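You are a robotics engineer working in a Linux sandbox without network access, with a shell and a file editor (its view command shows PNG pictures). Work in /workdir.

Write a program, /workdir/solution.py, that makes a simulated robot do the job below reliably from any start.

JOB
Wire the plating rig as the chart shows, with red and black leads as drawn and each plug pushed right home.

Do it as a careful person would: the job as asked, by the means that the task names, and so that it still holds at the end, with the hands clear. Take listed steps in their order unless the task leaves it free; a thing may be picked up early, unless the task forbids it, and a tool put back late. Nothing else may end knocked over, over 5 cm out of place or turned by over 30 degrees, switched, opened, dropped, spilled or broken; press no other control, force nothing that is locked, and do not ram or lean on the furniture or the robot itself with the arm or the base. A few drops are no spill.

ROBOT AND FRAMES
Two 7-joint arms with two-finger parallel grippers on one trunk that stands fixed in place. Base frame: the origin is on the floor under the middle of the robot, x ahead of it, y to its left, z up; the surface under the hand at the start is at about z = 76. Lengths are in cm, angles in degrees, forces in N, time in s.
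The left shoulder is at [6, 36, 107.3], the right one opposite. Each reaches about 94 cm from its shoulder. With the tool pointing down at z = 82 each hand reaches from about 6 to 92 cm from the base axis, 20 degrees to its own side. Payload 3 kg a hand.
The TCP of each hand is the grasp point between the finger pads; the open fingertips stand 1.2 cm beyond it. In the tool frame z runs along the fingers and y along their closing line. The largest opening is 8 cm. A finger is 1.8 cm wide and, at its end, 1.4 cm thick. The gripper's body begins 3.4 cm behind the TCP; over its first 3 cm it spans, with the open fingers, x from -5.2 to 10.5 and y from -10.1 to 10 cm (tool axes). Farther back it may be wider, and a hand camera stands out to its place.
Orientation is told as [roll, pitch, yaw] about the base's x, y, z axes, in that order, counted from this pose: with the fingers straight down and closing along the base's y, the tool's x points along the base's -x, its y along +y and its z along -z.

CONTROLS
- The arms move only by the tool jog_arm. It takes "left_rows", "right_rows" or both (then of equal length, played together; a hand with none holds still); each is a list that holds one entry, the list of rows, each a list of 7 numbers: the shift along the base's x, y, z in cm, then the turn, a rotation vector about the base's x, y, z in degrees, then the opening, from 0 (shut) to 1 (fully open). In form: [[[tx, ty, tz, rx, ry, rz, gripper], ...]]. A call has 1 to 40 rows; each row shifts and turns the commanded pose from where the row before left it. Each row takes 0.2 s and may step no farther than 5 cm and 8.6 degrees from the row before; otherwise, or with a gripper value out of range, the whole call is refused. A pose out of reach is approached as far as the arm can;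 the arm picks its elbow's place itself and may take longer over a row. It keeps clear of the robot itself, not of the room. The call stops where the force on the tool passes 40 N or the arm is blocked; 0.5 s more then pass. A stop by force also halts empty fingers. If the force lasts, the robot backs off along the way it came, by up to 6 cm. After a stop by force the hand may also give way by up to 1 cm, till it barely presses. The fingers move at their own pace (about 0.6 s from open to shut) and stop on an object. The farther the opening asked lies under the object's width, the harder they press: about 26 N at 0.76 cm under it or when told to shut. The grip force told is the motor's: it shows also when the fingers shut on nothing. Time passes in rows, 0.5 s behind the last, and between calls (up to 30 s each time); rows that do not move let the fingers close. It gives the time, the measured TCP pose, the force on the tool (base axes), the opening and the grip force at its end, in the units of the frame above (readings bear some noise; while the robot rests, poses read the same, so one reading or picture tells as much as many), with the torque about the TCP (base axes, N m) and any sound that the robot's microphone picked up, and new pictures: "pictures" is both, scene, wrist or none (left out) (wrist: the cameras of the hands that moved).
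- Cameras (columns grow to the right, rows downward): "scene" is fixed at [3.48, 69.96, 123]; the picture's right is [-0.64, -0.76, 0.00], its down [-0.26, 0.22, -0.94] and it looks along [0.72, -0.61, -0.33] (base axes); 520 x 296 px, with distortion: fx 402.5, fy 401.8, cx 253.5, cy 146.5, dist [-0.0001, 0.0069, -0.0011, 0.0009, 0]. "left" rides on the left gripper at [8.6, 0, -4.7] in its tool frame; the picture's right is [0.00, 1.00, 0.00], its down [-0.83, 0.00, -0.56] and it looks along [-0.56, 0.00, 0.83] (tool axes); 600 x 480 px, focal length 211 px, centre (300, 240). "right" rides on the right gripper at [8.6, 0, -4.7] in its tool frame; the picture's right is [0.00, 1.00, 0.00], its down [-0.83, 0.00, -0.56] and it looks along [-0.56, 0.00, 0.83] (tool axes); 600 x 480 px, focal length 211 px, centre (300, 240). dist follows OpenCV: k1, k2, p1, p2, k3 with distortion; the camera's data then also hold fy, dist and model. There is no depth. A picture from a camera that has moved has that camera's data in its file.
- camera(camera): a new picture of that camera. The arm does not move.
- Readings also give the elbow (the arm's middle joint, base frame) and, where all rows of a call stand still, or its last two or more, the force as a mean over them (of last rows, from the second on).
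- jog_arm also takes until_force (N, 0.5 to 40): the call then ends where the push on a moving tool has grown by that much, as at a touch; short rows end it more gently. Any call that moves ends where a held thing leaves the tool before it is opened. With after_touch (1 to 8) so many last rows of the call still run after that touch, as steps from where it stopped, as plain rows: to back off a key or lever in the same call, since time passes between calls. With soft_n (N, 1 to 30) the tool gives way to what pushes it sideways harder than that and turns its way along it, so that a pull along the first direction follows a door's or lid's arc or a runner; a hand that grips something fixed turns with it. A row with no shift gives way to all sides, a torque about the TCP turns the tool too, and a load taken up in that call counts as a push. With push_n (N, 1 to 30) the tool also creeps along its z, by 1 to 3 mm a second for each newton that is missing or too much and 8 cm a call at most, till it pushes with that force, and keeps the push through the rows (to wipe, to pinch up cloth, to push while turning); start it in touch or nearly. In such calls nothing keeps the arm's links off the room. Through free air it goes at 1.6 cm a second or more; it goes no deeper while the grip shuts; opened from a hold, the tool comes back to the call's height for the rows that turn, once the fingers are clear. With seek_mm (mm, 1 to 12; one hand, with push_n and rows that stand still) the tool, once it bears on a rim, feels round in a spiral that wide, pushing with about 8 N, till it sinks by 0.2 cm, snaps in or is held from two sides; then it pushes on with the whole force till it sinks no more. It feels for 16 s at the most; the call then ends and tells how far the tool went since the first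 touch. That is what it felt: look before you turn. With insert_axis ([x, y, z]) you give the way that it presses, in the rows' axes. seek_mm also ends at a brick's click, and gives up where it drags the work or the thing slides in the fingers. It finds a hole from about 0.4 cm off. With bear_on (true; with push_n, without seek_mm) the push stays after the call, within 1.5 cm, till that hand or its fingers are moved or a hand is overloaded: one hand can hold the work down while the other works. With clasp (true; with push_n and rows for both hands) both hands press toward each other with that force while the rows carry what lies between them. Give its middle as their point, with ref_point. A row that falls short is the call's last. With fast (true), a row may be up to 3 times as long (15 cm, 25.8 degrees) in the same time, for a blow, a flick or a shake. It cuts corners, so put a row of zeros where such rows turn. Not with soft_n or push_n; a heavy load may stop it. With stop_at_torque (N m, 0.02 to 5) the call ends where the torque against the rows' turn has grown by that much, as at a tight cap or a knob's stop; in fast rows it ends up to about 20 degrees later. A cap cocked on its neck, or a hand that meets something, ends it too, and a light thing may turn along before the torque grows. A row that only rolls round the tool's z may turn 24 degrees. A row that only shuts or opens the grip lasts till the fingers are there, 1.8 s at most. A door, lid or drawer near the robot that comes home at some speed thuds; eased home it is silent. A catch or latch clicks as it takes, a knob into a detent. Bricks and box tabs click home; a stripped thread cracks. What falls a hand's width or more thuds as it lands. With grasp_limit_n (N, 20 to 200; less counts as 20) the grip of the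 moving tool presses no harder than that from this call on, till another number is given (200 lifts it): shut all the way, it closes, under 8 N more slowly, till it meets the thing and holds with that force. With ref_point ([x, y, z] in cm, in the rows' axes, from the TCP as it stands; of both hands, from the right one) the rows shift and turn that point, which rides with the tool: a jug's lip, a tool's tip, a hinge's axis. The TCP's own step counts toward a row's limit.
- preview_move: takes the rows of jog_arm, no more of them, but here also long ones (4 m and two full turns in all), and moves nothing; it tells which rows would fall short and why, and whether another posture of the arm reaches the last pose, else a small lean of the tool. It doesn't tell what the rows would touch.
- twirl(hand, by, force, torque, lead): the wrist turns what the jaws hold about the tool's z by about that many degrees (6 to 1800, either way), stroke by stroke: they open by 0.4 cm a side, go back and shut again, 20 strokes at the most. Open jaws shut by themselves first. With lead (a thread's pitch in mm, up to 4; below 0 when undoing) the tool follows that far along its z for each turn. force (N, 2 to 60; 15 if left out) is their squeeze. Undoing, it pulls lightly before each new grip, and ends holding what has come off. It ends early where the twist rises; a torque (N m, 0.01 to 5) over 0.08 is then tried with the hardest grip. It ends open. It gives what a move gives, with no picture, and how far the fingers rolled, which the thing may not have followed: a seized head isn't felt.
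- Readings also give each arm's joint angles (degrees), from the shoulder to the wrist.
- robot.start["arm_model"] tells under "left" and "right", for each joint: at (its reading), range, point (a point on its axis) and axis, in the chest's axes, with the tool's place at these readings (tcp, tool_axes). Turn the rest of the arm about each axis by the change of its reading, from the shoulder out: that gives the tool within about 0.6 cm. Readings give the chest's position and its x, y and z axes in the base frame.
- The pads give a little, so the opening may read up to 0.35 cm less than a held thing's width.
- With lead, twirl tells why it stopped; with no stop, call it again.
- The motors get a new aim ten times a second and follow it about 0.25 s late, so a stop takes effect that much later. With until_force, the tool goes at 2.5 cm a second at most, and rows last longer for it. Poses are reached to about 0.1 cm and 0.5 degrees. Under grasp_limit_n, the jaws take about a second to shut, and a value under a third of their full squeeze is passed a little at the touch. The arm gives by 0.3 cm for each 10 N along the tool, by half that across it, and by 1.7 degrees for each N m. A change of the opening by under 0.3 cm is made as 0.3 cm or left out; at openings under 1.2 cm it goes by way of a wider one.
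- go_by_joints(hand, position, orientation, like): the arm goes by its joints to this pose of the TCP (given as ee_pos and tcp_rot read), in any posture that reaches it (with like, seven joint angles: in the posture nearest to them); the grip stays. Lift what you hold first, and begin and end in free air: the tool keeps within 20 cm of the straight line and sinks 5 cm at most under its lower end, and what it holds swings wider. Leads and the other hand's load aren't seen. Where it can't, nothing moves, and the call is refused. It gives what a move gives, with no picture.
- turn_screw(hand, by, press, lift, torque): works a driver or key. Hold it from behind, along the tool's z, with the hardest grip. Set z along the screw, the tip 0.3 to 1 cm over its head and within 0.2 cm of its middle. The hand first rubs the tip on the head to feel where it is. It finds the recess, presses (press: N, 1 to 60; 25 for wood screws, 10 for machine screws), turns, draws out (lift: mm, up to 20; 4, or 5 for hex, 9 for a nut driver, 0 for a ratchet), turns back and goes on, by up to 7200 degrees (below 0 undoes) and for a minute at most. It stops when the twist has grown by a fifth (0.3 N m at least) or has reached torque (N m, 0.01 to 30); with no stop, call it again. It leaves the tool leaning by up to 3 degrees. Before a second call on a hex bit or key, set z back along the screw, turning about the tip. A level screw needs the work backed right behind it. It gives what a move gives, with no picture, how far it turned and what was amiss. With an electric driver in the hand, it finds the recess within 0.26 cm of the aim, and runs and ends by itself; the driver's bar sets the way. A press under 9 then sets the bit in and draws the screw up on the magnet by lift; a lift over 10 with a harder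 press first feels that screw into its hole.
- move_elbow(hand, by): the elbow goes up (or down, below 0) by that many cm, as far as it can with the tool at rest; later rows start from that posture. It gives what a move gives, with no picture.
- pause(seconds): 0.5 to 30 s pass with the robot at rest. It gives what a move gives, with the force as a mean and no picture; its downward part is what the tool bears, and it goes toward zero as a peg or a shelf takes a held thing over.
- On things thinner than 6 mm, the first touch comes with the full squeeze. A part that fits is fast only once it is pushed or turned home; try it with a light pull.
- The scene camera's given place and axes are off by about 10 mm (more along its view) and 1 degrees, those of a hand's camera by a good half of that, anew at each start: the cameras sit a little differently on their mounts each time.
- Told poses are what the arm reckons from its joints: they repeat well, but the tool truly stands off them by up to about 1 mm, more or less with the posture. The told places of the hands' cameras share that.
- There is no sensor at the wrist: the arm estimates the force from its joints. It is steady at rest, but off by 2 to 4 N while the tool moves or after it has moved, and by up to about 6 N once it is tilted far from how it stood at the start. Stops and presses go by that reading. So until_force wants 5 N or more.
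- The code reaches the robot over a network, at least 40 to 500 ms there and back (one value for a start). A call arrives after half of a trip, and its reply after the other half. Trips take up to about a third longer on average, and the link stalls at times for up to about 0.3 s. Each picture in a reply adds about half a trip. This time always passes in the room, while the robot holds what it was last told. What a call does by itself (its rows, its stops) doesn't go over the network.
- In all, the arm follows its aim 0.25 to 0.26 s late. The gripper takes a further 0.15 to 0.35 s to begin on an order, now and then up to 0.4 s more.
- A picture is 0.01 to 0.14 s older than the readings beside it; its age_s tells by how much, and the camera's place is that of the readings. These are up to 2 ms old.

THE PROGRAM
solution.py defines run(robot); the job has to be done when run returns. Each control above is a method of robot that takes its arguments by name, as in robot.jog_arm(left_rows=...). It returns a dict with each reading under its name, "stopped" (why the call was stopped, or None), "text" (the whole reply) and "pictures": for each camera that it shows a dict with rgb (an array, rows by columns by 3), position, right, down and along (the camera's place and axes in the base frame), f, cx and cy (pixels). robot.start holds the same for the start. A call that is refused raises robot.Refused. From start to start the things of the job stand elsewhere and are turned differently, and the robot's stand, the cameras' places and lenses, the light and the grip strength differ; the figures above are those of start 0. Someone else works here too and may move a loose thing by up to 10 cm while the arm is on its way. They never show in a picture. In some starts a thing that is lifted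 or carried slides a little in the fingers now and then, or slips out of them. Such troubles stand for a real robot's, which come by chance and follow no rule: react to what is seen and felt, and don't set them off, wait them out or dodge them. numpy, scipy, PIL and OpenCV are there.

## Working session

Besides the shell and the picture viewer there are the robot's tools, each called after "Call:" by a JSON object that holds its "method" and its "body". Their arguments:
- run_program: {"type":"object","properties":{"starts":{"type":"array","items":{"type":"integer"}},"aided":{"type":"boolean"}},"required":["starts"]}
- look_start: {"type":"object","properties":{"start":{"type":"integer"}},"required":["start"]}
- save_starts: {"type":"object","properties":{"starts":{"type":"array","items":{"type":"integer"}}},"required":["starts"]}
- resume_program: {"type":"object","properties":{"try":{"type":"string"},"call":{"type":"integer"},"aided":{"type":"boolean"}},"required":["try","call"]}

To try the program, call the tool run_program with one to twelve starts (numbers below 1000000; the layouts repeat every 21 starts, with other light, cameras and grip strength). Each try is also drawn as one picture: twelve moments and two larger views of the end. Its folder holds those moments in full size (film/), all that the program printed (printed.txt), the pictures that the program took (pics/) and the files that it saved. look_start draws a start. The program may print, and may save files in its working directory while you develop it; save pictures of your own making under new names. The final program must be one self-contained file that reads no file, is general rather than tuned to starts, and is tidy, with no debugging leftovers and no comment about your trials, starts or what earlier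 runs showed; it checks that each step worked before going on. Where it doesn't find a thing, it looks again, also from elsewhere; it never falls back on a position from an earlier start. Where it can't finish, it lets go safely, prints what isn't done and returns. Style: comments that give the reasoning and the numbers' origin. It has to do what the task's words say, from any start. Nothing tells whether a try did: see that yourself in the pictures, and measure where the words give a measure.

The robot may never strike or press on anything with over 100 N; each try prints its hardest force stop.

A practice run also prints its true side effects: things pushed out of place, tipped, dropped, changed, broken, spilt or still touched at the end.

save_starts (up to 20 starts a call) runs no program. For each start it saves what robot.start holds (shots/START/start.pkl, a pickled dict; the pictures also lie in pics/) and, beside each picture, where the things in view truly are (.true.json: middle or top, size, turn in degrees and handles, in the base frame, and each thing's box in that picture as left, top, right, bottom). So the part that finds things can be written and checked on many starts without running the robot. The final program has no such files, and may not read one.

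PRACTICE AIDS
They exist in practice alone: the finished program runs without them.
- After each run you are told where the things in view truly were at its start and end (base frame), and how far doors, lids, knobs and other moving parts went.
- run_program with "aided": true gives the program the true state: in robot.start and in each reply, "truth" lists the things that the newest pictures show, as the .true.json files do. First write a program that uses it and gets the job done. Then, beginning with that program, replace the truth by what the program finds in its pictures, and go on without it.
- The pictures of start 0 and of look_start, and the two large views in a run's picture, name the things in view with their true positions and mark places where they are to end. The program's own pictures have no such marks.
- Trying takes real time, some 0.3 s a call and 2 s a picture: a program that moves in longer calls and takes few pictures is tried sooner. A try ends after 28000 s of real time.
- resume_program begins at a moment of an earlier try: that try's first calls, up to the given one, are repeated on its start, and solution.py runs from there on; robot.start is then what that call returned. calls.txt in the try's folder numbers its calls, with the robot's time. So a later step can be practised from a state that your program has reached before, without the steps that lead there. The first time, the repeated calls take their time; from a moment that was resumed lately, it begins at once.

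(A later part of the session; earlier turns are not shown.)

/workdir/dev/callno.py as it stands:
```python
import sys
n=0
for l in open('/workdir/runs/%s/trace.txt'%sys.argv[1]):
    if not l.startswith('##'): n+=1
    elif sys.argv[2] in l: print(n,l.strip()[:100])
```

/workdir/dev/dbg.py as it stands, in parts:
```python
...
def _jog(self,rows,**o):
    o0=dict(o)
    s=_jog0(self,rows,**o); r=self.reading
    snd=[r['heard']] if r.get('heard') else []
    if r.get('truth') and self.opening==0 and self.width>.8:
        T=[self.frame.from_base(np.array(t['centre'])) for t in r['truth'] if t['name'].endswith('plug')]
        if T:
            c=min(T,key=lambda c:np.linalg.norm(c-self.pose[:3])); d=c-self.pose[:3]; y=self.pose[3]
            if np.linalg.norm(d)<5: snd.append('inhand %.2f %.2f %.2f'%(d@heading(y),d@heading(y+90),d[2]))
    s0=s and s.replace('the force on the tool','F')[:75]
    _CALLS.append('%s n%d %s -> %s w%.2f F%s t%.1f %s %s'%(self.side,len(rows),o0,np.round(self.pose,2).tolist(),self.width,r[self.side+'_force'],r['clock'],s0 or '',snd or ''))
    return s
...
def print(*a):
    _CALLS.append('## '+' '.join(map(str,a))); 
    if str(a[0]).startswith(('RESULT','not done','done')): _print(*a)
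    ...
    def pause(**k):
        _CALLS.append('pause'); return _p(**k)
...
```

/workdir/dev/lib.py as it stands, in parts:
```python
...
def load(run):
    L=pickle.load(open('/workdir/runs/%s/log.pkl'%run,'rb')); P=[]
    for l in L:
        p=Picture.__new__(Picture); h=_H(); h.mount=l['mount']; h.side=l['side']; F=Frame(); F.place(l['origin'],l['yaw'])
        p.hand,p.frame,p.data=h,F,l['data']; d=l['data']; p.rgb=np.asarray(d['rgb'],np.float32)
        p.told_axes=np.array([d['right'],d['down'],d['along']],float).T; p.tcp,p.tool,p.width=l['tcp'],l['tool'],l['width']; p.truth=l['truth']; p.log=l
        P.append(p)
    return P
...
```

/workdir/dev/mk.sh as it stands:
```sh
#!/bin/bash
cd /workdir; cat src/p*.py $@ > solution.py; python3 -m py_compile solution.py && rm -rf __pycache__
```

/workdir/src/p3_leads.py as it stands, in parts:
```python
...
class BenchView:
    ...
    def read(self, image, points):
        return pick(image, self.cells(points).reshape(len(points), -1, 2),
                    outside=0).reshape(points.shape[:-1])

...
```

```bash
cd /workdir && grep '^##' runs/022_start8/trace.txt | cut -c1-190 | head -75; echo; grep '^##' runs/022_start0/trace.txt | grep -v 'heads:\|ends:' | cut -c1-150
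```

```text
## rig at [73.98  3.23 75.98], yaw 0.21; 59 sightings, 0.10 px [np.float64(-0.07), np.float64(0.06)]
## heads: r(-9.7,14.8) 90 s1.57 c1.00 o0.0 t0, r(-3.5,12.1) 88 s1.58 c0.40 o0.0 t2, r(-16.4,19.0) 90 s1.50 c0.00 o0.0 t0, b(-12.2,27.4) 88 s1.48 c0.00 o0.0 t1, b(-8.4,23.1) 90 s1.34 c0.00 o0
## laying the red plug at (-16.4, 19.0) in the lane at (-3.6, 75.5) True 0.0 [ -3.6  75.2   1.7 -90.    0. ]
## tail [-2.7  0.6  0. ] -100
## straightening
## heads: r(-9.7,14.9) 90 s1.54 c1.00 o0.0 t0, r(-3.5,12.0) 88 s1.57 c0.54 o0.0 t2, b(-8.4,23.1) 90 s1.38 c0.00 o0.0 t1, b(-12.1,27.6) 90 s1.47 c0.00 o0.0 t1
## laying the black plug at (-12.1, 27.6) in the lane at (-15.0, 86.0) True 0.0 [-15.   85.7   1.7 -90.    0. ]
## tail [-0.1  0.6  0. ] -92
## heads: r(-9.6,14.8) 90 s1.59 c1.00 o0.0 t0, r(-3.5,12.0) 88 s1.58 c0.50 o0.0 t2, b(-8.4,23.2) 90 s1.46 c0.00 o0.0 t1
## raking the black plug at (-8.4, 23.2)
## heads: r(-12.2,14.7) 102 s1.57 c1.00 o0.0 t3, r(-3.5,12.0) 86 s1.58 c0.47 o0.0 t2, b(-11.7,23.4) 96 s1.41 c0.00 o0.0 t3
## laying the black plug at (-11.7, 23.4) in the lane at (-11.2, 82.5) True 0.0 [-11.2  82.2   1.7 -90.    0. ]
## tail [0.2 0.7 0. ] -90
## heads: r(-11.6,14.7) 98 s1.58 c0.00 o0.0 t2, r(-3.5,12.1) 88 s1.60 c0.46 o0.0 t2
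## laying the red plug at (-11.6, 14.7) in the lane at (-7.4, 79.0) True 0.0 [ -7.4  78.7   1.7 -90.    0. ]
## tail [0.  0.9 0. ] -92
## heads: r(-3.5,12.1) 88 s1.58 c0.62 o0.0 t2
## ends: r(-3.5,12.1) 88 s1.58 c0.62 o0.0, r(-7.3,38.8) -90 s1.46 c0.00 o0.0, r(-3.6,34.5) -90 s1.45 c0.19 o0.0, b(-15.1,45.6) -90 s1.14 c0.00 o0.0, b(-11.0,42.0) -90 s1.11 c0.00 o0.0, r(-5.
## raking the red plug at (-5.4, -28.2)
## heads: r(-7.8,11.9) 94 s1.55 c0.00 o0.0 t3
## ends: r(-7.8,11.9) 94 s1.55 c0.00 o0.0, b(-15.1,45.6) -92 s1.41 c0.00 o0.0, r(-7.3,38.9) -90 s1.54 c0.01 o0.0, r(-3.6,34.5) -90 s1.51 c0.31 o0.0, b(-11.2,42.1) -88 s1.30 c0.00 o0.0, r(-11
## taking the red plug at (-11.7, -28.0) -100 left 0.0 to 8
## touch at 1.57
## seek to 0.61
## pushed to 0.09 17.28516045690971 True
## gap 8 -0.0
## raking the red plug at (-7.5, 11.8)
## taking the red plug at (-11.8, 12.3) 82 right 0.0 to 5
## touch at 0.93
## pushed to -0.12 7.205564621022632 True
## gap 5 -0.0
## heads: 
## ends: r(-7.4,38.9) -90 s1.46 c0.00 o0.0, b(-11.2,42.4) -88 s1.38 c0.00 o0.0, r(-3.8,34.6) -90 s1.49 c0.34 o0.0, b(-15.1,45.8) -92 s1.14 c0.00 o0.0, r(-4.0,74.9) 88 s1.52 c0.00 o0.0, r(-7.
## handing over the black plug at (-11.2, 42.4) -88 left 0.0 [-11.5 -13.1   1.6 -75.   22. ]
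## trouble: the left hand fell short of its goal
## heads: b(-10.7,25.6) 84 s1.56 c0.00 o0.0 t3
## ends: b(-10.7,25.6) 84 s1.56 c0.00 o0.0, r(-3.7,34.6) -88 s1.60 c0.48 o0.0, r(-7.2,39.0) -90 s1.49 c0.00 o0.0, b(-10.9,-14.0) -72 s1.38 c0.00 o0.0, b(-15.0,45.6) -92 s1.29 c0.00 o0.0, r(-
## taking the black plug at (-10.9, -14.0) -72 right 0.0 to 9
## touch at 1.69
## seek to 0.63
## pushed to 0.08 12.698755174233074 True
## gap 9 -0.04
## taking the black plug at (-12.8, 7.1) 78 right 15.0 to 7
## touch at 1.21
## seek to 0.62
## pushed to -0.17 8.774262013926565 True
## gap 7 -0.04
## heads: 
## ends: r(-7.4,39.2) -90 s1.54 c0.02 o0.0, r(-3.7,34.6) -90 s1.48 c0.21 o0.0, b(-15.1,45.9) -92 s1.14 c0.00 o0.0, r(-3.8,75.0) 88 s1.42 c0.04 o0.0, r(-7.2,79.7) 90 s1.31 c0.00 o0.0
## taking the black plug at (-15.1, 45.9) -92 left 0.0 to 6
## trouble: the left hand fell short of its goal
## heads: b(-11.8,25.5) 70 s1.51 c0.00 o0.0 t8
## trouble: the left hand fell short of its goal
## heads: b(-11.8,25.4) 72 s1.48 c0.00 o0.0 t8
## trouble: the left hand fell short of its goal
## heads: b(-11.8,25.3) 72 s1.53 c0.00 o0.0 t8
## trouble: the left hand fell short of its goal
## heads: b(-11.7,25.3) 72 s1.53 c0.00 o0.0 t8
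## trouble: the left hand fell short of its goal
## heads: b(-11.8,25.2) 72 s1.48 c0.00 o0.0 t8
## trouble: the left hand fell short of its goal
## heads: b(-11.8,25.3) 72 s1.51 c0.00 o0.0 t8
## trouble: the left hand fell short of its goal
## heads: b(-11.8,25.4) 70 s1.53 c0.00 o0.0 t8
## trouble: the left hand fell short of its goal
## heads: b(-11.8,25.3) 72 s1.45 c0.00 o0.0 t8
## trouble: the left hand fell short of its goal
## heads: b(-11.8,25.3) 72 s1.55 c0.00 o0.0 t8
## trouble: the left hand fell short of its goal
## heads: b(-11.8,25.4) 70 s1.43 c0.00 o0.0 t8
## trouble: the left hand fell short of its goal
## heads: b(-11.8,25.6) 70 s1.32 c0.00 o0.0 t7
## trouble: the left hand fell short of its goal
## heads: b(-11.8,25.3) 72 s1.49 c0.00 o0.0 t8
## trouble: the left hand fell short of its goal

## rig at [79.    3.01 76.04], yaw 0.02; 59 sightings, 0.11 px [np.float64(0.06), np.float64(-0.02)]
## laying the red plug at (-15.8, 14.1) in the lane at (-3.6, 75.5) True 0.0 [ -3.6  75.2   2.4 -90.  -20. ]
## tail [-1.8  1.3  0. ] -94
## straightening
## raking the black plug at (-10.5, 25.1)
## laying the black plug at (-15.1, 24.9) in the lane at (-15.0, 86.0) True 0.0 [-15.   85.7   1.7 -90.    0. ]
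## tail [-0.5  0.3  0. ] -94
## raking the red plug at (-10.2, 14.4)
## laying the red plug at (-14.9, 14.4) in the lane at (-7.4, 79.0) True 0.0 [ -7.4  78.7   2.4 -90.  -20. ]
## tail [-1.   1.2  0. ] -94
## raking the red plug at (-4.0, 15.9)
## laying the red plug at (-12.6, 16.6) in the lane at (-11.2, 82.5) True 0.0 [-11.2  82.2   1.7 -90.    0. ]
## tail [-1.2  0.8  0. ] -94
## raking the black plug at (-6.4, -15.7)
## taking the black plug at (-11.9, -16.1) -88 right 15.0 to 9
## touch at 1.41
## seek to 0.68
## pushed to 0.14 15.400301875793927 True
## gap 9 -0.04
## taking the black plug at (-12.7, 7.2) 82 right 0.0 to 7
## touch at 1.69
## seek to 0.66
## pushed to 0.13 13.898435941200447 True
## gap 7 -0.0
## handing over the red plug at (-8.4, 39.1) -94 left 0.0 [-11.5  -4.5   1.6 -75.   22. ]
## taking the red plug at (-11.2, -5.8) -76 right 0.0 to 8
## touch at 0.94
## pushed to -0.19 6.893693054939078 True
## gap 8 -0.0
## taking the red plug at (-10.8, 12.1) 76 right 0.0 to 5
## touch at 1.48
## seek to 0.49
## pushed to -0.04 10.500079782515751 True
## gap 5 -0.0
## taking the black plug at (-15.4, 45.3) -94 left 0.0 to 6
## touch at 1.64
## seek to 0.68
## pushed to 0.09 19.581401662291228 True
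## gap 6 0.04
## taking the black plug at (-11.9, 25.2) 78 left 0.0 to 3
## touch at 1.81
## seek to 0.81
## pushed to 0.21 20.591131066035697 True
## gap 3 0.04
## taking the red plug at (-12.5, 42.3) -94 left 0.0 to 4
## touch at 1.64
## seek to 0.61
## pushed to 0.09 17.18480879569111 True
## gap 4 0.04
## taking the red plug at (-10.9, 34.9) 66 left 0.0 to 0
## touch at 1.61
## seek to 0.59
## pushed to 0.01 17.08614603238194 True
## gap 0 -0.04
## taking the red plug at (-3.8, 34.4) -90 left 0.0 to 2
## touch at 1.18
## seek to 0.55
## pushed to -0.02 15.200440421024188 True
## gap 2 -0.0
## taking the red plug at (-6.4, 46.5) 66 left 0.0 to 1
## touch at 1.81
## seek to 0.78
## pushed to 0.36 26.490174750861122 False
## pushed to 0.02 28.891517166407212 False
## pushed to -0.37 26.89152446915765 False
## pushed to -0.71 28.792328238852708 False
## gap 1 0.44
## pushing again 1
## pushed to -0.11 13.002639911621536 True
## gap 1 -0.04
## gap 0 -0.08
## gap 1 -0.04
## gap 2 -0.04
## gap 3 -0.12
## gap 4 -0.04
## gap 5 -0.0
## gap 6 0.04
## gap 7 -0.04
## gap 8 -0.04
## gap 9 -0.04
## done: all five leads are plugged in as the chart shows
```

```bash
cd /workdir && grep -n -B4 -A1 'fell short' runs/022_start6/trace.txt | cut -c1-230 | head -50; echo ....; grep -n -B4 -A1 'fell short' runs/022_start8/trace.txt | cut -c1-230 | head -36; echo ...; grep -n -B4 -A1 'fell short' runs/022_start11/trace.txt | cut -c1-230 | head -20; sed -n 1,5p runs/022_start8/calls.txt | cut -c1-300
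```

```text
320-left n7 {'until_force': 6} -> [-15.05, 46.73, 1.55, -92.3, 22.2] w2.60 F[-0.5, -1.3, -0.2] t533.1  
321-left n3 {} -> [-15.06, 46.75, 1.55, -92.2, 22.4] w1.20 F[-0.7, -0.8, -0.5] t534.8  ['inhand 1.34 0.05 -0.85']
322-left n4 {} -> [-15.02, 46.75, 8.8, -92.2, 22.4] w1.20 F[-0.5, 0.2, -0.7] t536.3  ['inhand 1.34 0.01 -0.90']
323-left n35 {} -> [-6.69, -1.95, 8.74, -91.9, 22.4] w1.20 F[-0.5, -0.4, -0.8] t540.8  ['inhand 1.34 -0.02 -0.94']
324:## trouble: the left hand fell short of its goal
325-left n4 {} -> [-11.19, -1.92, 8.86, -91.9, 22.4] w1.20 F[-0.2, -0.3, -0.4] t542.3  ['inhand 1.27 -0.02 -0.96']
--
332-left n7 {} -> [-6.96, 21.09, 21.95, 0.2, -0.4] w2.60 F[-0.5, -0.3, -0.5] t553.9  
333-look left #53
334-## heads: b(-14.1,36.5) 100 s1.43 c0.00 o0.0 t4
335-left n6 {} -> [-9.06, 3.42, 22.0, -0.51, 0.1] w2.60 F[-0.4, 0.1, 0.9] t556.7  
336:## trouble: the left hand fell short of its goal
337-left n8 {} -> [-6.98, 37.94, 22.09, 0.09, -0.0] w2.60 F[-1.3, 0.0, -0.1] t559.0  
--
442-## pushed to 0.05 15.001033501853566 True
443-left n3 {} -> [-2.37, 3.55, 4.71, 0.02, 21.3] w2.60 F[-0.4, 0.7, -0.6] t714.6  
444-left n5 {} -> [-4.36, 3.47, 12.49, -0.18, 21.2] w2.60 F[-0.6, 1.2, -0.3] t716.3  
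445-left n8 {} -> [-2.97, 7.93, 12.81, 34.22, 9.3] w2.60 F[-0.6, 0.8, 0.7] t718.0  
446:## trouble: the left hand fell short of its goal
447-left n5 {} -> [-7.04, 21.32, 21.97, -0.08, -0.0] w2.60 F[-1.1, -0.3, 0.4] t720.1  
--
536-left n2 {} -> [-1.96, 10.82, 13.06, 60.04, -0.1] w2.58 F[-0.8, 0.0, -0.6] t826.2  
537-look left #81
538-## gap 4 -0.0
539-left n2 {} -> [-1.9, 10.49, 13.01, 60.24, -0.2] w2.58 F[-0.7, 0.2, 0.1] t827.4  
540:## trouble: the left hand fell short of its goal
541-left n3 {} -> [-2.01, 10.43, 13.01, 60.34, -0.2] w2.58 F[-1.2, -0.1, 0.0] t828.4  
542:## trouble: the left hand fell short of its goal
543-left n4 {} -> [-2.05, 10.25, 13.01, 60.34, -0.2] w2.58 F[-1.2, -0.5, -0.1] t829.2  
544:## trouble: the left hand fell short of its goal
545-left n14 {} -> [-31.41, 53.9, 32.0, -0.36, 0.2] w2.58 F[-0.9, -0.3, 0.3] t832.8  
--
565-left n2 {} -> [-2.05, 10.73, 12.98, 59.97, -0.1] w2.58 F[-1.6, 0.7, -0.2] t849.5  
566-look left #88
567-## gap 4 -0.0
568-left n1 {} -> [-2.0, 10.45, 13.02, 60.2, -0.1] w2.58 F[0.0, 0.2, 0.5] t850.8  
569:## trouble: the left hand fell short of its goal
570-left n3 {} -> [-2.07, 10.31, 13.04, 60.2, -0.1] w2.58 F[-0.3, 0.6, 0.1] t851.9  
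571:## trouble: the left hand fell short of its goal
572-left n4 {} -> [-2.07, 10.13, 13.03, 60.2, -0.1] w2.58 F[-0.6, 1.0, 0.5] t852.8  
573:## trouble: the left hand fell short of its goal
574-left n14 {} -> [-31.42, 53.68, 32.03, -0.1, -0.3] w2.58 F[-1.6, -0.4, 0.7] t857.0  
--
594-left n2 {} -> [-2.05, 10.81, 12.95, 59.86, -0.0] w2.58 F[-0.2, 0.2, 0.1] t874.9  
595-look left #95
596-## gap 4 -0.0
597-left n1 {} -> [-2.07, 10.25, 12.94, 60.2, -0.0] w2.58 F[-0.9, -0.9, -0.3] t876.1  
598:## trouble: the left hand fell short of its goal
599-left n3 {} -> [-2.1, 10.1, 12.96, 60.2, -0.0] w2.58 F[-1.7, 0.0, -1.3] t877.0  
600:## trouble: the left hand fell short of its goal
....
248-left n5 {'until_force': 6} -> [-11.47, -12.95, 1.7, -75.24, 21.9] w1.15 F[1.2, -1.1, 0.8] t400.2  ['inhand 1.19 0.08 -0.98']
249-left n3 {} -> [-11.42, -13.06, 1.69, -75.24, 21.9] w2.55 F[1.1, -0.4, 1.3] t401.6  
250-left n3 {} -> [-11.45, -13.0, 12.53, -74.94, 21.5] w2.55 F[-0.2, -0.4, 0.2] t402.7  
251-left n10 {} -> [-10.26, -13.11, 15.11, -54.84, 16.1] w2.55 F[0.8, -1.0, -0.4] t403.9  
252:## trouble: the left hand fell short of its goal
253-left n15 {} -> [-6.98, 51.96, 21.94, -0.04, -0.0] w2.55 F[-0.1, -1.5, 0.3] t408.3  
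--
325-left n35 {} -> [-5.21, -6.72, 8.84, -0.31, 22.0] w1.20 F[0.7, 1.2, 0.2] t522.9  ['inhand 1.37 0.03 -0.82']
326-left n3 {} -> [-4.81, -6.8, 4.59, 0.39, 21.9] w1.20 F[1.1, -0.2, 0.3] t524.2  ['inhand 1.37 0.09 -0.87']
327-left n1 {} -> [-4.82, -6.82, 4.61, 0.39, 21.9] w1.20 F[1.1, -0.3, 0.4] t525.0  ['inhand 1.38 0.01 -0.89']
328-left n10 {'until_force': 7} -> [-3.55, -6.83, 4.68, -0.11, 21.9] w1.20 F[-0.1, -4.8, -1.1] t527.1  ['inhand 1.31 0.12 -0.86']
329:## trouble: the left hand fell short of its goal
330-left n6 {} -> [-11.14, -6.59, 4.71, 0.29, 22.0] w1.20 F[-0.3, -0.3, 0.3] t528.9  ['inhand 1.31 0.03 -0.89']
--
337-left n7 {} -> [-6.89, 21.07, 21.99, 0.09, -0.0] w2.60 F[0.2, -1.2, -0.4] t540.2  
338-look left #54
339-## heads: b(-11.8,25.5) 70 s1.51 c0.00 o0.0 t8
340-left n6 {} -> [-7.01, -3.93, 21.94, 0.21, 0.1] w2.60 F[-0.2, 1.3, -0.5] t542.6  
341:## trouble: the left hand fell short of its goal
342-left n10 {} -> [-7.02, 37.83, 22.02, -0.09, 0.1] w2.60 F[-0.5, -0.1, -0.7] t545.9  
--
344-left n7 {} -> [-6.98, 6.89, 22.07, 0.08, 0.1] w2.60 F[0.5, -1.6, -0.6] t548.1  
345-look left #56
346-## heads: b(-11.8,25.4) 72 s1.48 c0.00 o0.0 t8
347-left n6 {} -> [-8.12, -4.76, 22.08, 0.02, -0.3] w2.60 F[0.0, -0.6, -0.4] t549.9  
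348:## trouble: the left hand fell short of its goal
349-left n12 {} -> [-7.05, 45.05, 26.95, 0.32, -0.0] w2.60 F[0.4, -0.3, -0.3] t553.0  
--
351-left n7 {} -> [-6.98, 14.05, 27.02, 0.06, 0.3] w2.60 F[-0.1, -0.7, 0.2] t555.9  
352-look left #58
353-## heads: b(-11.8,25.3) 72 s1.53 c0.00 o0.0 t8
354-left n6 {} -> [-6.92, -3.11, 27.1, 0.25, -0.0] w2.60 F[-0.5, -1.1, -1.2] t558.2  
355:## trouble: the left hand fell short of its goal
356-left n13 {} -> [-6.95, 51.88, 26.92, -0.15, -0.0] w2.60 F[0.2, -0.5, -0.4] t562.1  
--
358-left n7 {} -> [-7.02, 21.26, 27.02, -0.15, 0.1] w2.60 F[-0.3, -0.7, -0.6] t565.0  
...
343-left n7 {'until_force': 6} -> [-14.8, 47.34, 1.5, -94.23, 22.1] w2.57 F[-2.1, -0.6, -0.4] t557.0  
344-left n3 {} -> [-14.81, 47.34, 1.51, -94.23, 22.1] w1.21 F[-2.1, -0.8, -0.2] t558.6  ['inhand 1.26 -0.02 -0.98']
345-left n4 {} -> [-14.85, 47.3, 8.87, -94.23, 22.1] w1.21 F[-2.6, -0.4, 0.6] t560.2  ['inhand 1.22 0.00 -0.94']
346-left n35 {} -> [-6.92, -1.24, 8.67, -93.93, 22.2] w1.21 F[-1.4, -0.7, -0.5] t564.6  ['inhand 1.26 0.04 -0.94']
347:## trouble: the left hand fell short of its goal
348-left n3 {} -> [-11.28, -1.21, 8.68, -94.03, 22.3] w1.21 F[-0.4, 0.2, -0.3] t566.1  ['inhand 1.30 0.00 -0.85']
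--
355-left n7 {} -> [-6.96, 20.86, 21.98, -0.43, 0.1] w2.57 F[-0.8, 0.2, 0.1] t577.6  
356-look left #53
357-## heads: b(-13.8,37.0) 96 s1.49 c0.00 o0.0 t4
358-left n6 {} -> [-9.0, 4.26, 22.0, 0.23, -0.1] w2.57 F[-0.3, -1.1, 0.6] t580.0  
359:## trouble: the left hand fell short of its goal
360-left n8 {} -> [-6.94, 38.03, 21.99, -0.07, 0.1] w2.57 F[0.0, -1.8, 0.7] t582.4  
1 3.0 s jog_arm
2 5.0 s jog_arm
3 5.1 s camera
4 6.9 s jog_arm
5 6.9 s camera
```

```bash
cd /workdir && python3 - <<'E'
import pickle
st=pickle.load(open('shots/8/start.pkl','rb'))
print(st['arm_model']['left'])
print(st['chest position'])
for i in range(21):
    st=pickle.load(open('shots/%d/start.pkl'%i,'rb'))
    print(i,st['chest position'],st['left_joint angles'],st['right_joint angles'])
E
```

```text
{'at': [1.7, -5.09, -0.5, 114.98, -0.09, 70.25, 1.24], 'range': [[-164.0, 164.0], [-99.0, 99.0], [-164.0, 164.0], [6.0, 174.0], [-164.0, 164.0], [-33.0, 179.0], [-209.0, 119.0]], 'point': [[6.0, 36.0, 0.0], [6.0, 36.0, 0.0], [3.2, 36.08, 31.48], [11.41, 35.91, 32.21], [50.32, 35.1, 26.9], [50.32, 35.1, 26.9], [59.09, 34.92, 16.18]], 'axis': [[0.0, 0.0, -1.0], [0.0296, 0.9996, 0.0], [0.0887, -0.0026, -0.9961], [0.0208, 0.9998, -0.0008], [-0.9402, 0.0199, 0.3402], [0.0214, 0.9998, 0.0007], [0.0024, -0.0008, 1.0]], 'slides': [False, False, False, False, False, False, False], 'tcp': [59.07, 34.93, 6.18], 'tool_axes': [[-1.0, -0.0003, 0.0024], [-0.0003, 1.0, 0.0008], [-0.0024, 0.0008, -1.0]]}
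[-0.0, 0.0, 107.3]
0 [0.01, 0.0, 107.29] [2.7, -16.8, 5.0, 133.9, 1.6, 62.7, 6.9] [11.5, -3.4, 4.9, 118.3, 0.2, 65.1, 16.3]
1 [0.0, -0.0, 107.29] [4.3, -0.7, 7.3, 117.1, 0.1, 63.6, 11.6] [7.3, 10.4, 4.8, 106.8, -1.0, 62.9, 12.5]
2 [-0.01, -0.0, 107.3] [-0.8, -10.9, 4.7, 129.2, 1.0, 61.7, 3.4] [16.2, -8.6, 5.5, 120.6, 0.9, 68.0, 21.3]
3 [0.0, -0.0, 107.31] [5.4, -8.9, 3.5, 132.5, 0.7, 56.4, 8.5] [17.2, 7.9, 5.7, 111.8, -0.9, 60.4, 23.3]
4 [0.01, 0.01, 107.3] [11.2, -1.2, 4.8, 116.0, 0.1, 65.2, 15.9] [6.0, -20.8, 6.1, 141.6, 2.5, 59.1, 10.4]
5 [-0.01, 0.0, 107.3] [21.3, -1.6, 5.8, 120.8, 0.2, 60.8, 27.0] [6.2, -9.8, 5.3, 121.8, 1.0, 68.0, 11.0]
6 [-0.0, 0.01, 107.3] [7.8, 7.4, 5.6, 113.8, -0.8, 58.9, 13.8] [6.7, -13.5, 7.0, 136.9, 2.0, 56.5, 12.3]
7 [-0.02, 0.01, 107.31] [18.5, -11.0, 5.9, 127.8, 1.2, 63.2, 23.6] [2.2, -4.5, -0.4, 117.2, -0.1, 67.3, 1.8]
8 [-0.0, 0.0, 107.3] [1.7, -5.1, -0.5, 115.0, -0.1, 70.3, 1.2] [8.0, -16.4, 7.8, 139.5, 2.6, 56.7, 14.0]
9 [-0.02, 0.01, 107.3] [1.8, -7.6, 3.2, 117.0, 0.4, 70.4, 4.9] [10.5, 11.8, 5.0, 97.1, -1.1, 71.1, 15.7]
10 [-0.0, -0.01, 107.31] [7.7, -7.0, 6.8, 129.7, 0.9, 57.2, 13.8] [13.1, 2.8, 4.6, 113.7, -0.3, 63.6, 17.9]
11 [-0.01, 0.01, 107.29] [19.3, -9.3, 5.0, 122.0, 0.7, 67.3, 23.9] [7.1, -19.7, 5.8, 130.3, 2.0, 69.2, 11.8]
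12 [-0.0, 0.01, 107.3] [3.9, -19.8, 6.6, 136.6, 2.5, 62.9, 9.1] [13.1, 1.8, 4.5, 107.3, -0.1, 70.9, 17.6]
13 [0.01, -0.0, 107.29] [9.2, -1.2, 5.0, 119.5, 0.1, 61.7, 14.0] [8.0, -15.9, 9.0, 138.2, 3.0, 57.6, 15.1]
14 [0.0, 0.01, 107.31] [5.4, -2.2, 2.7, 118.5, 0.1, 63.7, 8.0] [15.8, 0.9, 4.4, 107.0, -0.1, 72.2, 20.3]
15 [0.0, 0.0, 107.3] [9.7, 10.6, 5.1, 105.2, -1.1, 64.2, 15.1] [5.2, 9.0, 4.0, 110.8, -0.7, 60.2, 9.6]
16 [-0.01, 0.01, 107.29] [5.5, 6.8, 5.9, 103.6, -0.8, 69.6, 11.6] [12.0, 9.8, 4.5, 98.9, -0.8, 71.3, 16.7]
17 [0.0, -0.01, 107.31] [7.1, -17.1, 6.2, 130.8, 2.1, 66.2, 12.2] [3.6, -8.5, 3.4, 122.0, 0.5, 66.5, 6.8]
18 [-0.0, -0.01, 107.3] [4.7, -10.1, 5.2, 134.2, 1.1, 55.8, 9.3] [20.1, -2.3, 6.9, 113.1, 0.3, 69.1, 26.9]
19 [0.0, -0.0, 107.29] [14.0, -13.8, 7.0, 130.6, 1.9, 63.1, 19.9] [9.1, -8.6, 5.2, 122.4, 0.8, 66.2, 13.9]
20 [0.02, -0.01, 107.29] [16.1, -8.0, 5.4, 118.8, 0.9, 69.3, 21.1] [5.6, 1.3, 2.1, 111.5, 0.0, 67.2, 7.8]
```

```bash
cd /workdir && python3 dev/callno.py 022_start8 'fell short' | head -4; python3 dev/callno.py 022_start6 'fell short' | head -5; cat > dev/e11.py <<'E'

def run(robot):
    r=robot.pause(seconds=.5)
    for k in r:
        if 'joint' in k or 'elbow' in k or 'ee_pos' in k or 'tcp_rot' in k: print(k,r[k])
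    rows=[[[0,-4,0,0,0,0,.3]]*8]
    print(robot.preview_move(left_rows=rows)['text'])
    r=robot.jog_arm(left_rows=rows,pictures='scene')
    print(r['text'])
E
dev/mk.sh dev/e11.py
```

```text
217 ## trouble: the left hand fell short of its goal
278 ## trouble: the left hand fell short of its goal
288 ## trouble: the left hand fell short of its goal
293 ## trouble: the left hand fell short of its goal
273 ## trouble: the left hand fell short of its goal
283 ## trouble: the left hand fell short of its goal
370 ## trouble: the left hand fell short of its goal
442 ## trouble: the left hand fell short of its goal
443 ## trouble: the left hand fell short of its goal
```

Call:
{"method": "resume_program", "body": {"try": "022_start8", "call": 287, "aided": true}}

```text
start 8: the program ran to its end; ended at 543 s after 3 calls; force stops 0; side effects: none; picture: runs/023_start8/film.png
truly, at the start (base frame, cm): red lead middle [57.6, 2.1, 76.3]; red plug middle [57.7, 22.3, 76.6], turned 179.0 degrees; red plug middle [57.7, -18.1, 76.6], turned 0.0 degrees; black lead middle [60.9, 10.4, 76.3]; black plug middle [61.8, 30.6, 76.6], turned 173.0 degrees; black plug middle [60.1, -9.8, 76.6], turned 2.0 degrees; red lead middle [64.3, -2.3, 76.3]; red plug middle [64.3, 17.9, 76.6], turned 180.0 degrees; red plug middle [64.5, -22.5, 76.6], turned 1.0 degrees; black lead middle [65.8, 6.3, 76.3]; black plug middle [65.6, 26.5, 76.6], turned 177.0 degrees; black plug middle [66.0, -13.9, 76.6], turned 4.0 degrees; red lead middle [69.6, -5.0, 76.3]; red plug middle [70.5, 15.2, 76.6], turned 177.0 degrees; red plug middle [68.7, -25.2, 76.6], turned -2.0 degrees; wiring chart middle [88.8, 28.9, 89.6], turned -90.0 degrees
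truly, at the end (base frame, cm): red lead middle [69.9, 57.7, 76.3]; red plug middle [70.3, 37.5, 76.7], turned -180.0 degrees; black lead middle [57.5, 9.5, 76.4]; black plug middle [62.3, 28.4, 76.7], turned 161.0 degrees; black plug middle [63.3, -7.4, 76.7], turned 22.0 degrees; red lead middle [66.5, 62.2, 76.3]; red plug middle [66.6, 42.0, 76.7], turned 43.0 degrees; black lead middle [62.3, -14.7, 77.9]; black plug middle [72.9, -8.4, 79.8], turned 91.0 degrees; black plug middle [73.0, -21.1, 79.8], turned 91.0 degrees; red lead middle [62.9, -7.5, 77.8]; red plug middle [72.9, 1.8, 79.8], turned -88.0 degrees; red plug middle [73.0, -16.6, 79.8], turned 93.0 degrees; plating rig middle [78.0, 3.0, 81.1], turned -90.0 degrees; left wing nut middle [93.0, 2.0, 81.1], turned to -0.0 degrees (shut 0.0, open 1440.0); right wing nut middle [93.0, -6.0, 81.1], turned to -0.0 degrees (shut 0.0, open 1440.0)
truly, parts that move: caliper jaw slides from 0 (shut) to 130 (open) mm: -0 at the start, -0 to -0 on the way, -0 at the end; left wing nut turns from 0 (shut) to 1440 (open) degrees: -0 at the start, -0 to -0 on the way, -0 at the end; right wing nut turns from 0 (shut) to 1440 (open) degrees: -0 at the start, -0 to -0 on the way, -0 at the end
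left_ee_pos [67.1, 24.06, 97.88]
left_tcp_rot [0.3, 0.0, 0.6]
left_joint angles [127.1, -74.2, -86.5, 102.7, -74.0, 90.1, 50.8]
left_elbow [30.81, 55.19, 116.4]
right_ee_pos [48.07, -51.88, 108.0]
right_tcp_rot [-0.2, 0.0, 0.5]
right_joint angles [23.1, -23.0, -40.3, 135.5, -16.7, 63.3, -7.8]
right_elbow [2.1, -43.5, 138.79]
left hand would fall short: row 7, 8 (row 7: joint 1 at its end (1 is at the shoulder); short by 3.0 cm and 0.0 degrees; another posture of the arm reaches the last pose)
clock: 543.3
left_ee_pos: [67.07, -1.01, 97.76]
left_tcp_rot: [0.3, 0.0, 0.6]
left_force: [-1.1, -0.1, -1.1]
left_moment: [-0.11, -0.08, 0.01]
left_grip_width: 2.3
left_grasp_force: 0.0
left_joint angles: [163.8, -74.9, -91.7, 77.8, -75.0, 91.9, 62.2]
left_elbow: [37.69, 36.61, 115.3]
left hand out of reach, approached as far as the arm can: row 7 (row 7: joint 1 at its end (1 is at the shoulder); short by 3.0 cm and 0.0 degrees)
right_ee_pos: [48.06, -51.92, 107.99]
right_tcp_rot: [-0.2, -0.1, 0.5]
right_force: [0.6, 1.3, 1.1]
right_moment: [-0.12, 0.07, 0.11]
right_grip_width: 2.65
right_grasp_force: 0.1
right_joint angles: [23.1, -23.0, -40.3, 135.5, -16.7, 63.3, -7.8]
right_elbow: [2.1, -43.5, 138.79]
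left joints allow a turn about the tool's z of: [270.0, -50.0]
chest position: [-0.0, -0.02, 107.3]
chest axes: [[1.0, -0.0003, 0.0], [0.0003, 1.0, 0.0002], [0.0, -0.0002, 1.0]]
```

```bash
cd /workdir && cat > dev/e11.py <<'E'

def run(robot):
    def show(t,r):
        print(t,r['clock'],[r[k] for k in r if k.startswith('left') and ('joint a' in k or 'elbow' in k or 'ee_pos' in k or 'tcp_rot' in k)], r.get('stopped'), [l for l in r['text'].split('\n') if not l.startswith(('left_','right_','chest','clock'))])
    show('0',robot.pause(seconds=.5))
    show('up',robot.jog_arm(left_rows=[[[0,0,2.5,0,0,0,.3]]*4],pictures='none'))
    try: show('gbj',robot.go_by_joints(hand='left',position=[67,24,108],orientation=[0,0,0],like=[10,15,0,100,0,65,10]))
    except robot.Refused as e: print('refused',e)
    try: show('elbow',robot.move_elbow(hand='left',by=30))
    except robot.Refused as e: print('refused',e)
    try: show('gbj',robot.go_by_joints(hand='left',position=[48,52,108],orientation=[0,0,0],like=[-20,-20,0,135,0,65,-20]))
    except robot.Refused as e: print('refused',e)
    try: show('elbow',robot.move_elbow(hand='left',by=30))
    except robot.Refused as e: print('refused',e)
E
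dev/mk.sh dev/e11.py; python3 - <<'E'
import re
p='/workdir/dev/dbg.py'; s=open(p).read()
s=s.replace("""r['clock'],s0 or '',snd or ''))""","""r['clock'],s0 or '',snd or '')+' J%s'%np.round(r[self.side+'_joint angles']).astype(int).tolist())""")
open(p,'w').write(s)
E
```

```text
(no output)
```

Call:
{"method": "resume_program", "body": {"try": "022_start8", "call": 287, "aided": true}}

```text
start 8: the program ran to its end; ended at 552 s after 6 calls; force stops 0; side effects: none; picture: runs/024_start8/film.png
truly, at the start (base frame, cm): red lead middle [57.6, 2.1, 76.3]; red plug middle [57.7, 22.3, 76.6], turned 179.0 degrees; red plug middle [57.7, -18.1, 76.6], turned 0.0 degrees; black lead middle [60.9, 10.4, 76.3]; black plug middle [61.8, 30.6, 76.6], turned 173.0 degrees; black plug middle [60.1, -9.8, 76.6], turned 2.0 degrees; red lead middle [64.3, -2.3, 76.3]; red plug middle [64.3, 17.9, 76.6], turned 180.0 degrees; red plug middle [64.5, -22.5, 76.6], turned 1.0 degrees; black lead middle [65.8, 6.3, 76.3]; black plug middle [65.6, 26.5, 76.6], turned 177.0 degrees; black plug middle [66.0, -13.9, 76.6], turned 4.0 degrees; red lead middle [69.6, -5.0, 76.3]; red plug middle [70.5, 15.2, 76.6], turned 177.0 degrees; red plug middle [68.7, -25.2, 76.6], turned -2.0 degrees; wiring chart middle [88.8, 28.9, 89.6], turned -90.0 degrees
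truly, at the end (base frame, cm): red lead middle [69.9, 57.7, 76.3]; red plug middle [70.3, 37.5, 76.7], turned -180.0 degrees; black lead middle [57.5, 9.5, 76.4]; black plug middle [62.3, 28.4, 76.7], turned 161.0 degrees; black plug middle [63.3, -7.4, 76.7], turned 22.0 degrees; red lead middle [66.5, 62.2, 76.3]; red plug middle [66.6, 42.0, 76.7], turned 43.0 degrees; black lead middle [62.3, -14.7, 77.9]; black plug middle [72.9, -8.4, 79.8], turned 91.0 degrees; black plug middle [73.0, -21.1, 79.8], turned 91.0 degrees; red lead middle [62.9, -7.5, 77.8]; red plug middle [72.9, 1.8, 79.8], turned -88.0 degrees; red plug middle [73.0, -16.6, 79.8], turned 93.0 degrees
truly, parts that move: left wing nut turns from 0 (shut) to 1440 (open) degrees: -0 at the start, -0 to -0 on the way, -0 at the end
0 541.3 [[67.08, 24.06, 97.87], [0.3, 0.0, 0.6], [127.1, -74.2, -86.5, 102.7, -74.0, 90.1, 50.8], [30.81, 55.2, 116.39]] None []
up 542.7 [[67.04, 24.06, 107.86], [0.3, 0.0, 0.6], [128.6, -68.0, -79.6, 95.9, -67.1, 97.5, 48.5], [30.31, 53.4, 120.51]] None ["left joints allow a turn about the tool's z of: [260.0, -90.0]"]
gbj 547.5 [[66.97, 24.0, 108.0], [0.0, 0.0, 0.1], [10.1, 12.4, 1.1, 101.0, -0.3, 66.7, 11.5], [20.6, 33.19, 136.39]] None []
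elbow 548.4 [[66.97, 24.02, 107.99], [0.0, 0.1, 0.1], [10.1, 12.4, 1.1, 101.0, -0.3, 66.7, 11.4], [20.6, 33.19, 136.39]] None ['left hand out of reach, approached as far as the arm can: row 1']
gbj 550.9 [[47.98, 51.95, 108.01], [0.0, 0.0, 0.0], [-21.3, -17.3, 0.5, 136.0, 0.1, 61.3, -20.9], [4.59, 35.39, 139.89]] None []
elbow 551.7 [[47.99, 51.95, 108.01], [0.0, 0.0, 0.0], [-21.3, -17.3, 0.5, 136.0, 0.1, 61.3, -20.9], [4.59, 35.39, 139.89]] None ['left hand out of reach, approached as far as the arm can: row 1']
```

```bash
cd /workdir && show(){ n=$(grep -n "$2" runs/$1/trace.txt | head -1 | cut -d: -f1); sed -n "$((n+$3)),$((n+$4))p" runs/$1/trace.txt | cut -c1-200; echo ------; }; show 022_start11 'taking the red plug at (-11.2, -5.4)' 6 44; show 022_start11 'taking the red plug at (-3.6, 34.6)' 6 32;  show 022_start0 'taking the red plug at (-6.4, 46.5)' 6 44
```

```text
right n7 {'until_force': 6} -> [-11.63, -4.44, 1.53, -73.95, 22.2] w2.57 F[-0.7, -1.7, 1.1] t465.8  
right n3 {} -> [-11.63, -4.45, 1.52, -73.95, 22.2] w1.21 F[-0.8, -1.6, 1.0] t467.5  ['inhand 1.22 -0.01 -0.89']
right n4 {} -> [-11.59, -4.42, 8.82, -74.05, 22.2] w1.21 F[-0.2, -1.2, -2.8] t469.0  ['inhand 1.23 -0.05 -0.89']
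right n18 {} -> [-5.32, -19.5, 8.84, 0.15, 21.8] w1.21 F[-0.8, 1.1, -0.2] t473.3  ['inhand 1.09 -0.14 -0.91']
right n3 {} -> [-4.84, -19.6, 4.58, 0.15, 21.9] w1.21 F[-1.3, 0.8, 1.3] t474.6  ['inhand 1.11 -0.14 -0.95']
right n1 {} -> [-4.87, -19.62, 4.55, 0.15, 21.8] w1.21 F[-1.1, 1.1, 1.0] t475.4  ['inhand 1.14 -0.12 -0.92']
right n10 {'until_force': 7} -> [-3.32, -19.55, 4.47, 0.15, 21.9] w1.21 F[1.5, 2.4, -2.0] t477.7 stopped in row 8 (right hand): F changed by as much as was asked; the comma ['inhand 1.09 -0.10 -0.94']
## touch at 0.92
right n2 {} -> [-2.81, -19.49, 4.51, -0.25, 21.7] w1.21 F[-23.0, -0.2, 2.1] t478.7  ['inhand 1.08 -0.15 -0.88']
right n1 {} -> [-2.81, -19.49, 4.49, -0.25, 22.1] w1.21 F[-1.0, 1.1, -0.7] t479.6  ['inhand 1.08 -0.15 -0.86']
## pushed to 0.41 23.00043457275428 False
right n2 {} -> [-2.54, -19.51, 4.51, -0.25, 21.7] w1.21 F[-24.3, -1.2, 3.9] t480.7  ['inhand 1.01 -0.13 -0.88']
right n1 {} -> [-2.55, -19.51, 4.51, -0.25, 22.0] w1.21 F[-6.0, 0.5, 1.2] t481.5  ['inhand 1.02 -0.13 -0.88']
## pushed to 0.15 24.30297577600141 False
right n2 {} -> [-2.07, -19.53, 4.47, -0.25, 21.7] w1.21 F[-21.7, -0.1, 1.9] t482.6  ['inhand 0.84 -0.11 -0.84']
right n1 {} -> [-2.07, -19.53, 4.46, -0.25, 21.9] w1.21 F[-8.7, 0.2, 1.0] t483.4  ['inhand 0.84 -0.11 -0.83']
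## pushed to -0.33 21.70018424273024 False
right n2 {} -> [-1.6, -19.56, 4.53, -0.25, 21.8] w1.21 F[-18.4, -0.5, 1.9] t484.5  ['inhand 0.77 -0.18 -0.90']
right n1 {} -> [-1.6, -19.56, 4.52, -0.25, 22.1] w1.21 F[-9.7, -0.3, 1.3] t485.4  ['inhand 0.77 -0.18 -0.89']
## pushed to -0.8 18.401213099198813 False
right n3 {} -> [-1.6, -19.57, 4.51, -0.25, 22.3] w2.57 F[-2.9, 0.4, 0.0] t487.4  
right n5 {} -> [-3.33, -19.57, 12.52, -0.25, 22.3] w2.57 F[-0.7, 0.1, 0.1] t489.1  
right n8 {} -> [-1.97, -26.86, 12.98, -60.25, -0.1] w2.57 F[-0.8, 0.3, -0.2] t491.4  
look right #44
## gap 8 0.36
## pushing again 8
right n9 {} -> [-2.78, -19.5, 12.52, 0.41, 21.9] w2.57 F[-0.7, -1.4, 0.8] t494.1  
right n3 {} -> [-2.74, -19.65, 6.29, -0.19, 22.1] w2.57 F[-1.1, 0.3, 0.0] t495.5  
right n7 {'until_force': 6} -> [-2.71, -19.56, 4.62, 0.11, 21.8] w2.57 F[-0.3, -1.1, 2.9] t497.6  
right n3 {} -> [-2.72, -19.55, 4.63, 0.11, 21.8] w1.21 F[-0.1, -0.9, 3.0] t499.2  ['inhand 0.98 -0.16 -0.90']
right n2 {} -> [-2.25, -19.56, 4.64, 0.21, 21.5] w1.21 F[-6.6, 0.1, 2.7] t500.3  ['snap', 'inhand 1.01 -0.15 -0.91']
right n1 {} -> [-2.26, -19.56, 4.63, 0.21, 21.7] w1.21 F[-3.7, 0.1, 3.1] t501.2  ['inhand 1.02 -0.15 -0.90']
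## pushed to -0.14 6.599641418723473 True
right n3 {} -> [-2.2, -19.57, 4.62, 0.21, 22.2] w2.57 F[0.0, -0.7, 1.4] t502.8  
right n5 {} -> [-4.25, -19.55, 12.4, 0.31, 21.9] w2.57 F[0.0, 0.1, 1.7] t504.5  
right n9 {} -> [-1.91, -26.91, 13.11, -60.09, 0.2] w2.57 F[0.7, -0.3, -0.2] t507.1  
look right #45
## gap 8 -0.0
right n8 {} -> [-7.03, -1.67, 21.94, -0.07, -0.0] w2.57 F[-0.9, -1.3, 0.4] t509.6  
------
left n3 {} -> [-3.23, 35.53, 1.53, -91.93, 22.0] w1.21 F[-1.2, 0.7, 1.0] t779.4  ['inhand 1.07 0.04 -0.90']
left n4 {} -> [-3.29, 35.54, 8.84, -91.93, 21.9] w1.21 F[0.6, -0.4, -0.4] t780.9  ['inhand 1.08 0.00 -0.91']
left n23 {} -> [-5.3, 15.23, 8.8, -0.53, 22.2] w1.17 F[-2.3, -1.2, 0.0] t786.2  ['inhand 1.17 0.06 -0.87']
left n3 {} -> [-4.81, 15.18, 4.58, 0.27, 22.1] w1.17 F[-2.4, -1.4, 0.8] t787.4  ['inhand 1.18 0.08 -0.85']
left n1 {} -> [-4.82, 15.22, 4.56, 0.07, 21.7] w1.17 F[-1.7, -0.9, -0.2] t788.3  ['inhand 1.19 0.04 -0.83']
left n10 {'until_force': 7} -> [-3.31, 15.16, 4.45, -0.13, 21.5] w1.17 F[3.4, -2.4, 0.5] t790.6 stopped in row 9 (left hand): F changed by as much as was asked; the comman ['inhand 1.18 0.08 -0.92']
## touch at 0.91
left n2 {} -> [-2.62, 15.15, 4.49, -0.33, 21.2] w1.17 F[-16.7, -1.9, -0.2] t791.7  ['inhand 1.09 0.08 -0.86']
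left n1 {} -> [-2.63, 15.16, 4.48, -0.33, 21.6] w1.17 F[0.4, -3.6, -2.2] t792.6  ['inhand 1.10 0.07 -0.85']
## pushed to 0.23 16.736925599220687 False
left n2 {} -> [-2.4, 15.13, 4.53, -0.33, 21.2] w1.17 F[-19.8, -2.3, 1.6] t793.7  ['inhand 1.07 0.09 -0.90']
left n1 {} -> [-2.41, 15.13, 4.5, -0.33, 21.6] w1.17 F[-3.2, -4.2, 1.2] t794.5  ['inhand 1.08 0.09 -0.87']
## pushed to 0.01 19.844795148120504 False
left n2 {} -> [-1.91, 15.18, 4.54, -0.33, 21.2] w1.17 F[-17.2, 0.0, 2.2] t795.6  ['inhand 1.08 0.03 -0.91']
left n1 {} -> [-1.91, 15.18, 4.53, -0.33, 21.5] w1.17 F[-8.0, -1.5, 2.1] t796.5  ['inhand 1.08 0.03 -0.90']
## pushed to -0.49 17.19603957543322 False
left n2 {} -> [-1.63, 15.16, 4.56, -0.23, 21.2] w1.17 F[-21.6, -0.1, 2.9] t797.5  ['inhand 1.00 0.14 -0.93']
left n1 {} -> [-1.63, 15.17, 4.55, -0.23, 21.4] w1.17 F[-14.3, -1.1, 3.2] t798.4  ['inhand 1.00 0.13 -0.92']
## pushed to -0.77 21.597172280155 False
left n3 {} -> [-1.63, 15.18, 4.55, -0.43, 21.2] w2.57 F[-1.9, -2.0, 1.4] t800.7  
left n5 {} -> [-3.34, 15.17, 12.44, -0.23, 22.2] w2.57 F[-2.4, -2.4, -0.5] t802.4  
left n9 {} -> [-2.0, 22.6, 13.1, 60.37, -0.0] w2.57 F[-1.1, 1.1, -1.6] t805.0  
look left #74
## gap 2 -0.44
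left n8 {} -> [-6.98, 33.18, 21.91, -0.33, -0.2] w2.57 F[-1.7, -0.1, -1.0] t807.6  
look left #75
## taking the red plug at (-7.4, 46.6) 64 left 0.0 to 1
------
left n3 {} -> [-7.04, 45.45, 1.65, 63.85, 22.2] w1.18 F[-1.3, 0.2, 3.9] t848.8  ['inhand 1.44 0.02 -0.99']
left n4 {} -> [-7.05, 45.4, 8.78, 64.15, 22.3] w1.18 F[-0.3, 1.2, 1.7] t850.5  ['inhand 1.40 -0.02 -1.02']
left n11 {} -> [-5.31, 22.1, 8.67, 0.15, 21.9] w1.18 F[1.7, 1.7, 3.1] t854.6  ['inhand 1.32 -0.07 -1.11']
left n3 {} -> [-4.84, 22.13, 4.78, -0.45, 22.1] w1.18 F[-1.5, 1.4, 1.7] t856.1  ['inhand 1.35 0.02 -1.12']
left n1 {} -> [-4.81, 22.07, 4.66, 0.15, 21.8] w1.18 F[0.5, 1.9, 1.7] t857.3  ['inhand 1.32 -0.04 -1.10']
left n10 {'until_force': 7} -> [-4.21, 22.03, 4.7, 0.05, 22.1] w1.18 F[-1.7, 2.0, 0.5] t859.3 stopped in row 4 (left hand): F changed by as much as was asked; the comman ['inhand 1.42 0.01 -1.04']
## touch at 1.81
left n3 {'seek_mm': 5, 'push_n': 9, 'insert_axis': [0.9999963486247827, 0.002702357693227512, 0.0]} -> [-3.18, 22.12, 4.61, 0.55, 21.6] w1.18 F[-3.8, 1.3, 0.7] t867.8 stopped in row 3 (left hand): it 
## seek to 0.78
left n2 {} -> [-2.76, 22.17, 4.56, 0.65, 20.7] w1.18 F[-26.5, 3.6, 5.0] t869.2  ['inhand 0.97 -0.04 -0.90']
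left n1 {} -> [-2.76, 22.18, 4.55, 0.65, 21.1] w1.18 F[-5.1, 0.9, 3.5] t870.4  ['inhand 0.97 -0.05 -0.89']
## pushed to 0.36 26.490174750861122 False
left n2 {} -> [-2.42, 22.18, 4.56, 0.65, 20.7] w1.18 F[-28.9, 3.1, 3.9] t871.8  ['inhand 0.83 -0.05 -0.90']
left n1 {} -> [-2.42, 22.18, 4.55, 0.65, 21.0] w1.18 F[-9.1, 2.6, 2.3] t873.0  ['inhand 0.83 -0.05 -0.89']
## pushed to 0.02 28.891517166407212 False
left n2 {} -> [-2.03, 22.18, 4.53, 0.65, 20.6] w1.20 F[-26.9, 3.1, 3.1] t874.3  ['inhand 0.64 0.05 -0.87']
left n1 {} -> [-2.03, 22.18, 4.52, 0.65, 20.8] w1.18 F[-12.7, 1.8, 0.5] t875.5  ['inhand 0.64 0.05 -0.86']
## pushed to -0.37 26.89152446915765 False
left n2 {} -> [-1.69, 22.23, 4.53, 0.55, 20.7] w1.20 F[-28.8, 2.8, 5.7] t876.9  ['inhand 0.60 0.00 -0.87']
left n1 {} -> [-1.69, 22.23, 4.53, 0.55, 20.8] w1.20 F[-15.8, 2.8, 3.3] t878.2  ['inhand 0.60 0.00 -0.87']
## pushed to -0.71 28.792328238852708 False
left n3 {} -> [-1.7, 22.24, 4.54, 0.45, 20.6] w2.60 F[-2.2, 0.6, 1.2] t880.6  
left n5 {} -> [-3.2, 22.19, 12.48, 0.75, 21.7] w2.60 F[-0.3, 1.4, 0.6] t882.7  
left n8 {} -> [-1.99, 29.34, 13.04, 59.95, -0.1] w2.60 F[-0.3, 0.5, 0.5] t885.2  
look left #71
## gap 1 0.44
## pushing again 1
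left n9 {} -> [-2.88, 22.19, 12.6, -0.06, 22.0] w2.60 F[-1.6, 0.4, -0.3] t888.8  
left n3 {} -> [-2.81, 22.09, 6.22, 0.04, 22.0] w2.60 F[-0.2, 2.0, 0.2] t890.4  
left n7 {'until_force': 6} -> [-2.82, 22.06, 4.58, 0.04, 22.0] w2.60 F[-1.5, 1.7, 2.0] t892.8  
left n3 {} -> [-2.86, 22.15, 4.56, 0.24, 22.0] w1.20 F[-2.5, 2.9, 1.8] t894.8  ['inhand 1.09 0.03 -0.80']
left n2 {} -> [-2.29, 22.18, 4.57, 0.04, 21.6] w1.20 F[-13.0, 3.9, 0.5] t896.2  ['snap', 'inhand 1.12 0.01 -0.81']
left n1 {} -> [-2.29, 22.18, 4.56, 0.04, 21.8] w1.20 F[-8.0, 3.6, 0.8] t897.3  ['inhand 1.12 0.01 -0.80']
## pushed to -0.11 13.002639911621536 True
left n3 {} -> [-2.29, 22.19, 4.56, 0.04, 21.7] w2.60 F[-2.9, 0.8, 0.3] t899.7  
left n5 {} -> [-4.23, 22.08, 12.53, 0.14, 22.0] w2.60 F[0.4, 0.7, 0.1] t901.7  
left n8 {} -> [-1.95, 29.49, 12.99, 59.74, -0.0] w2.60 F[-0.3, -0.7, 1.6] t904.5  
look left #72
## gap 1 -0.04
------
```

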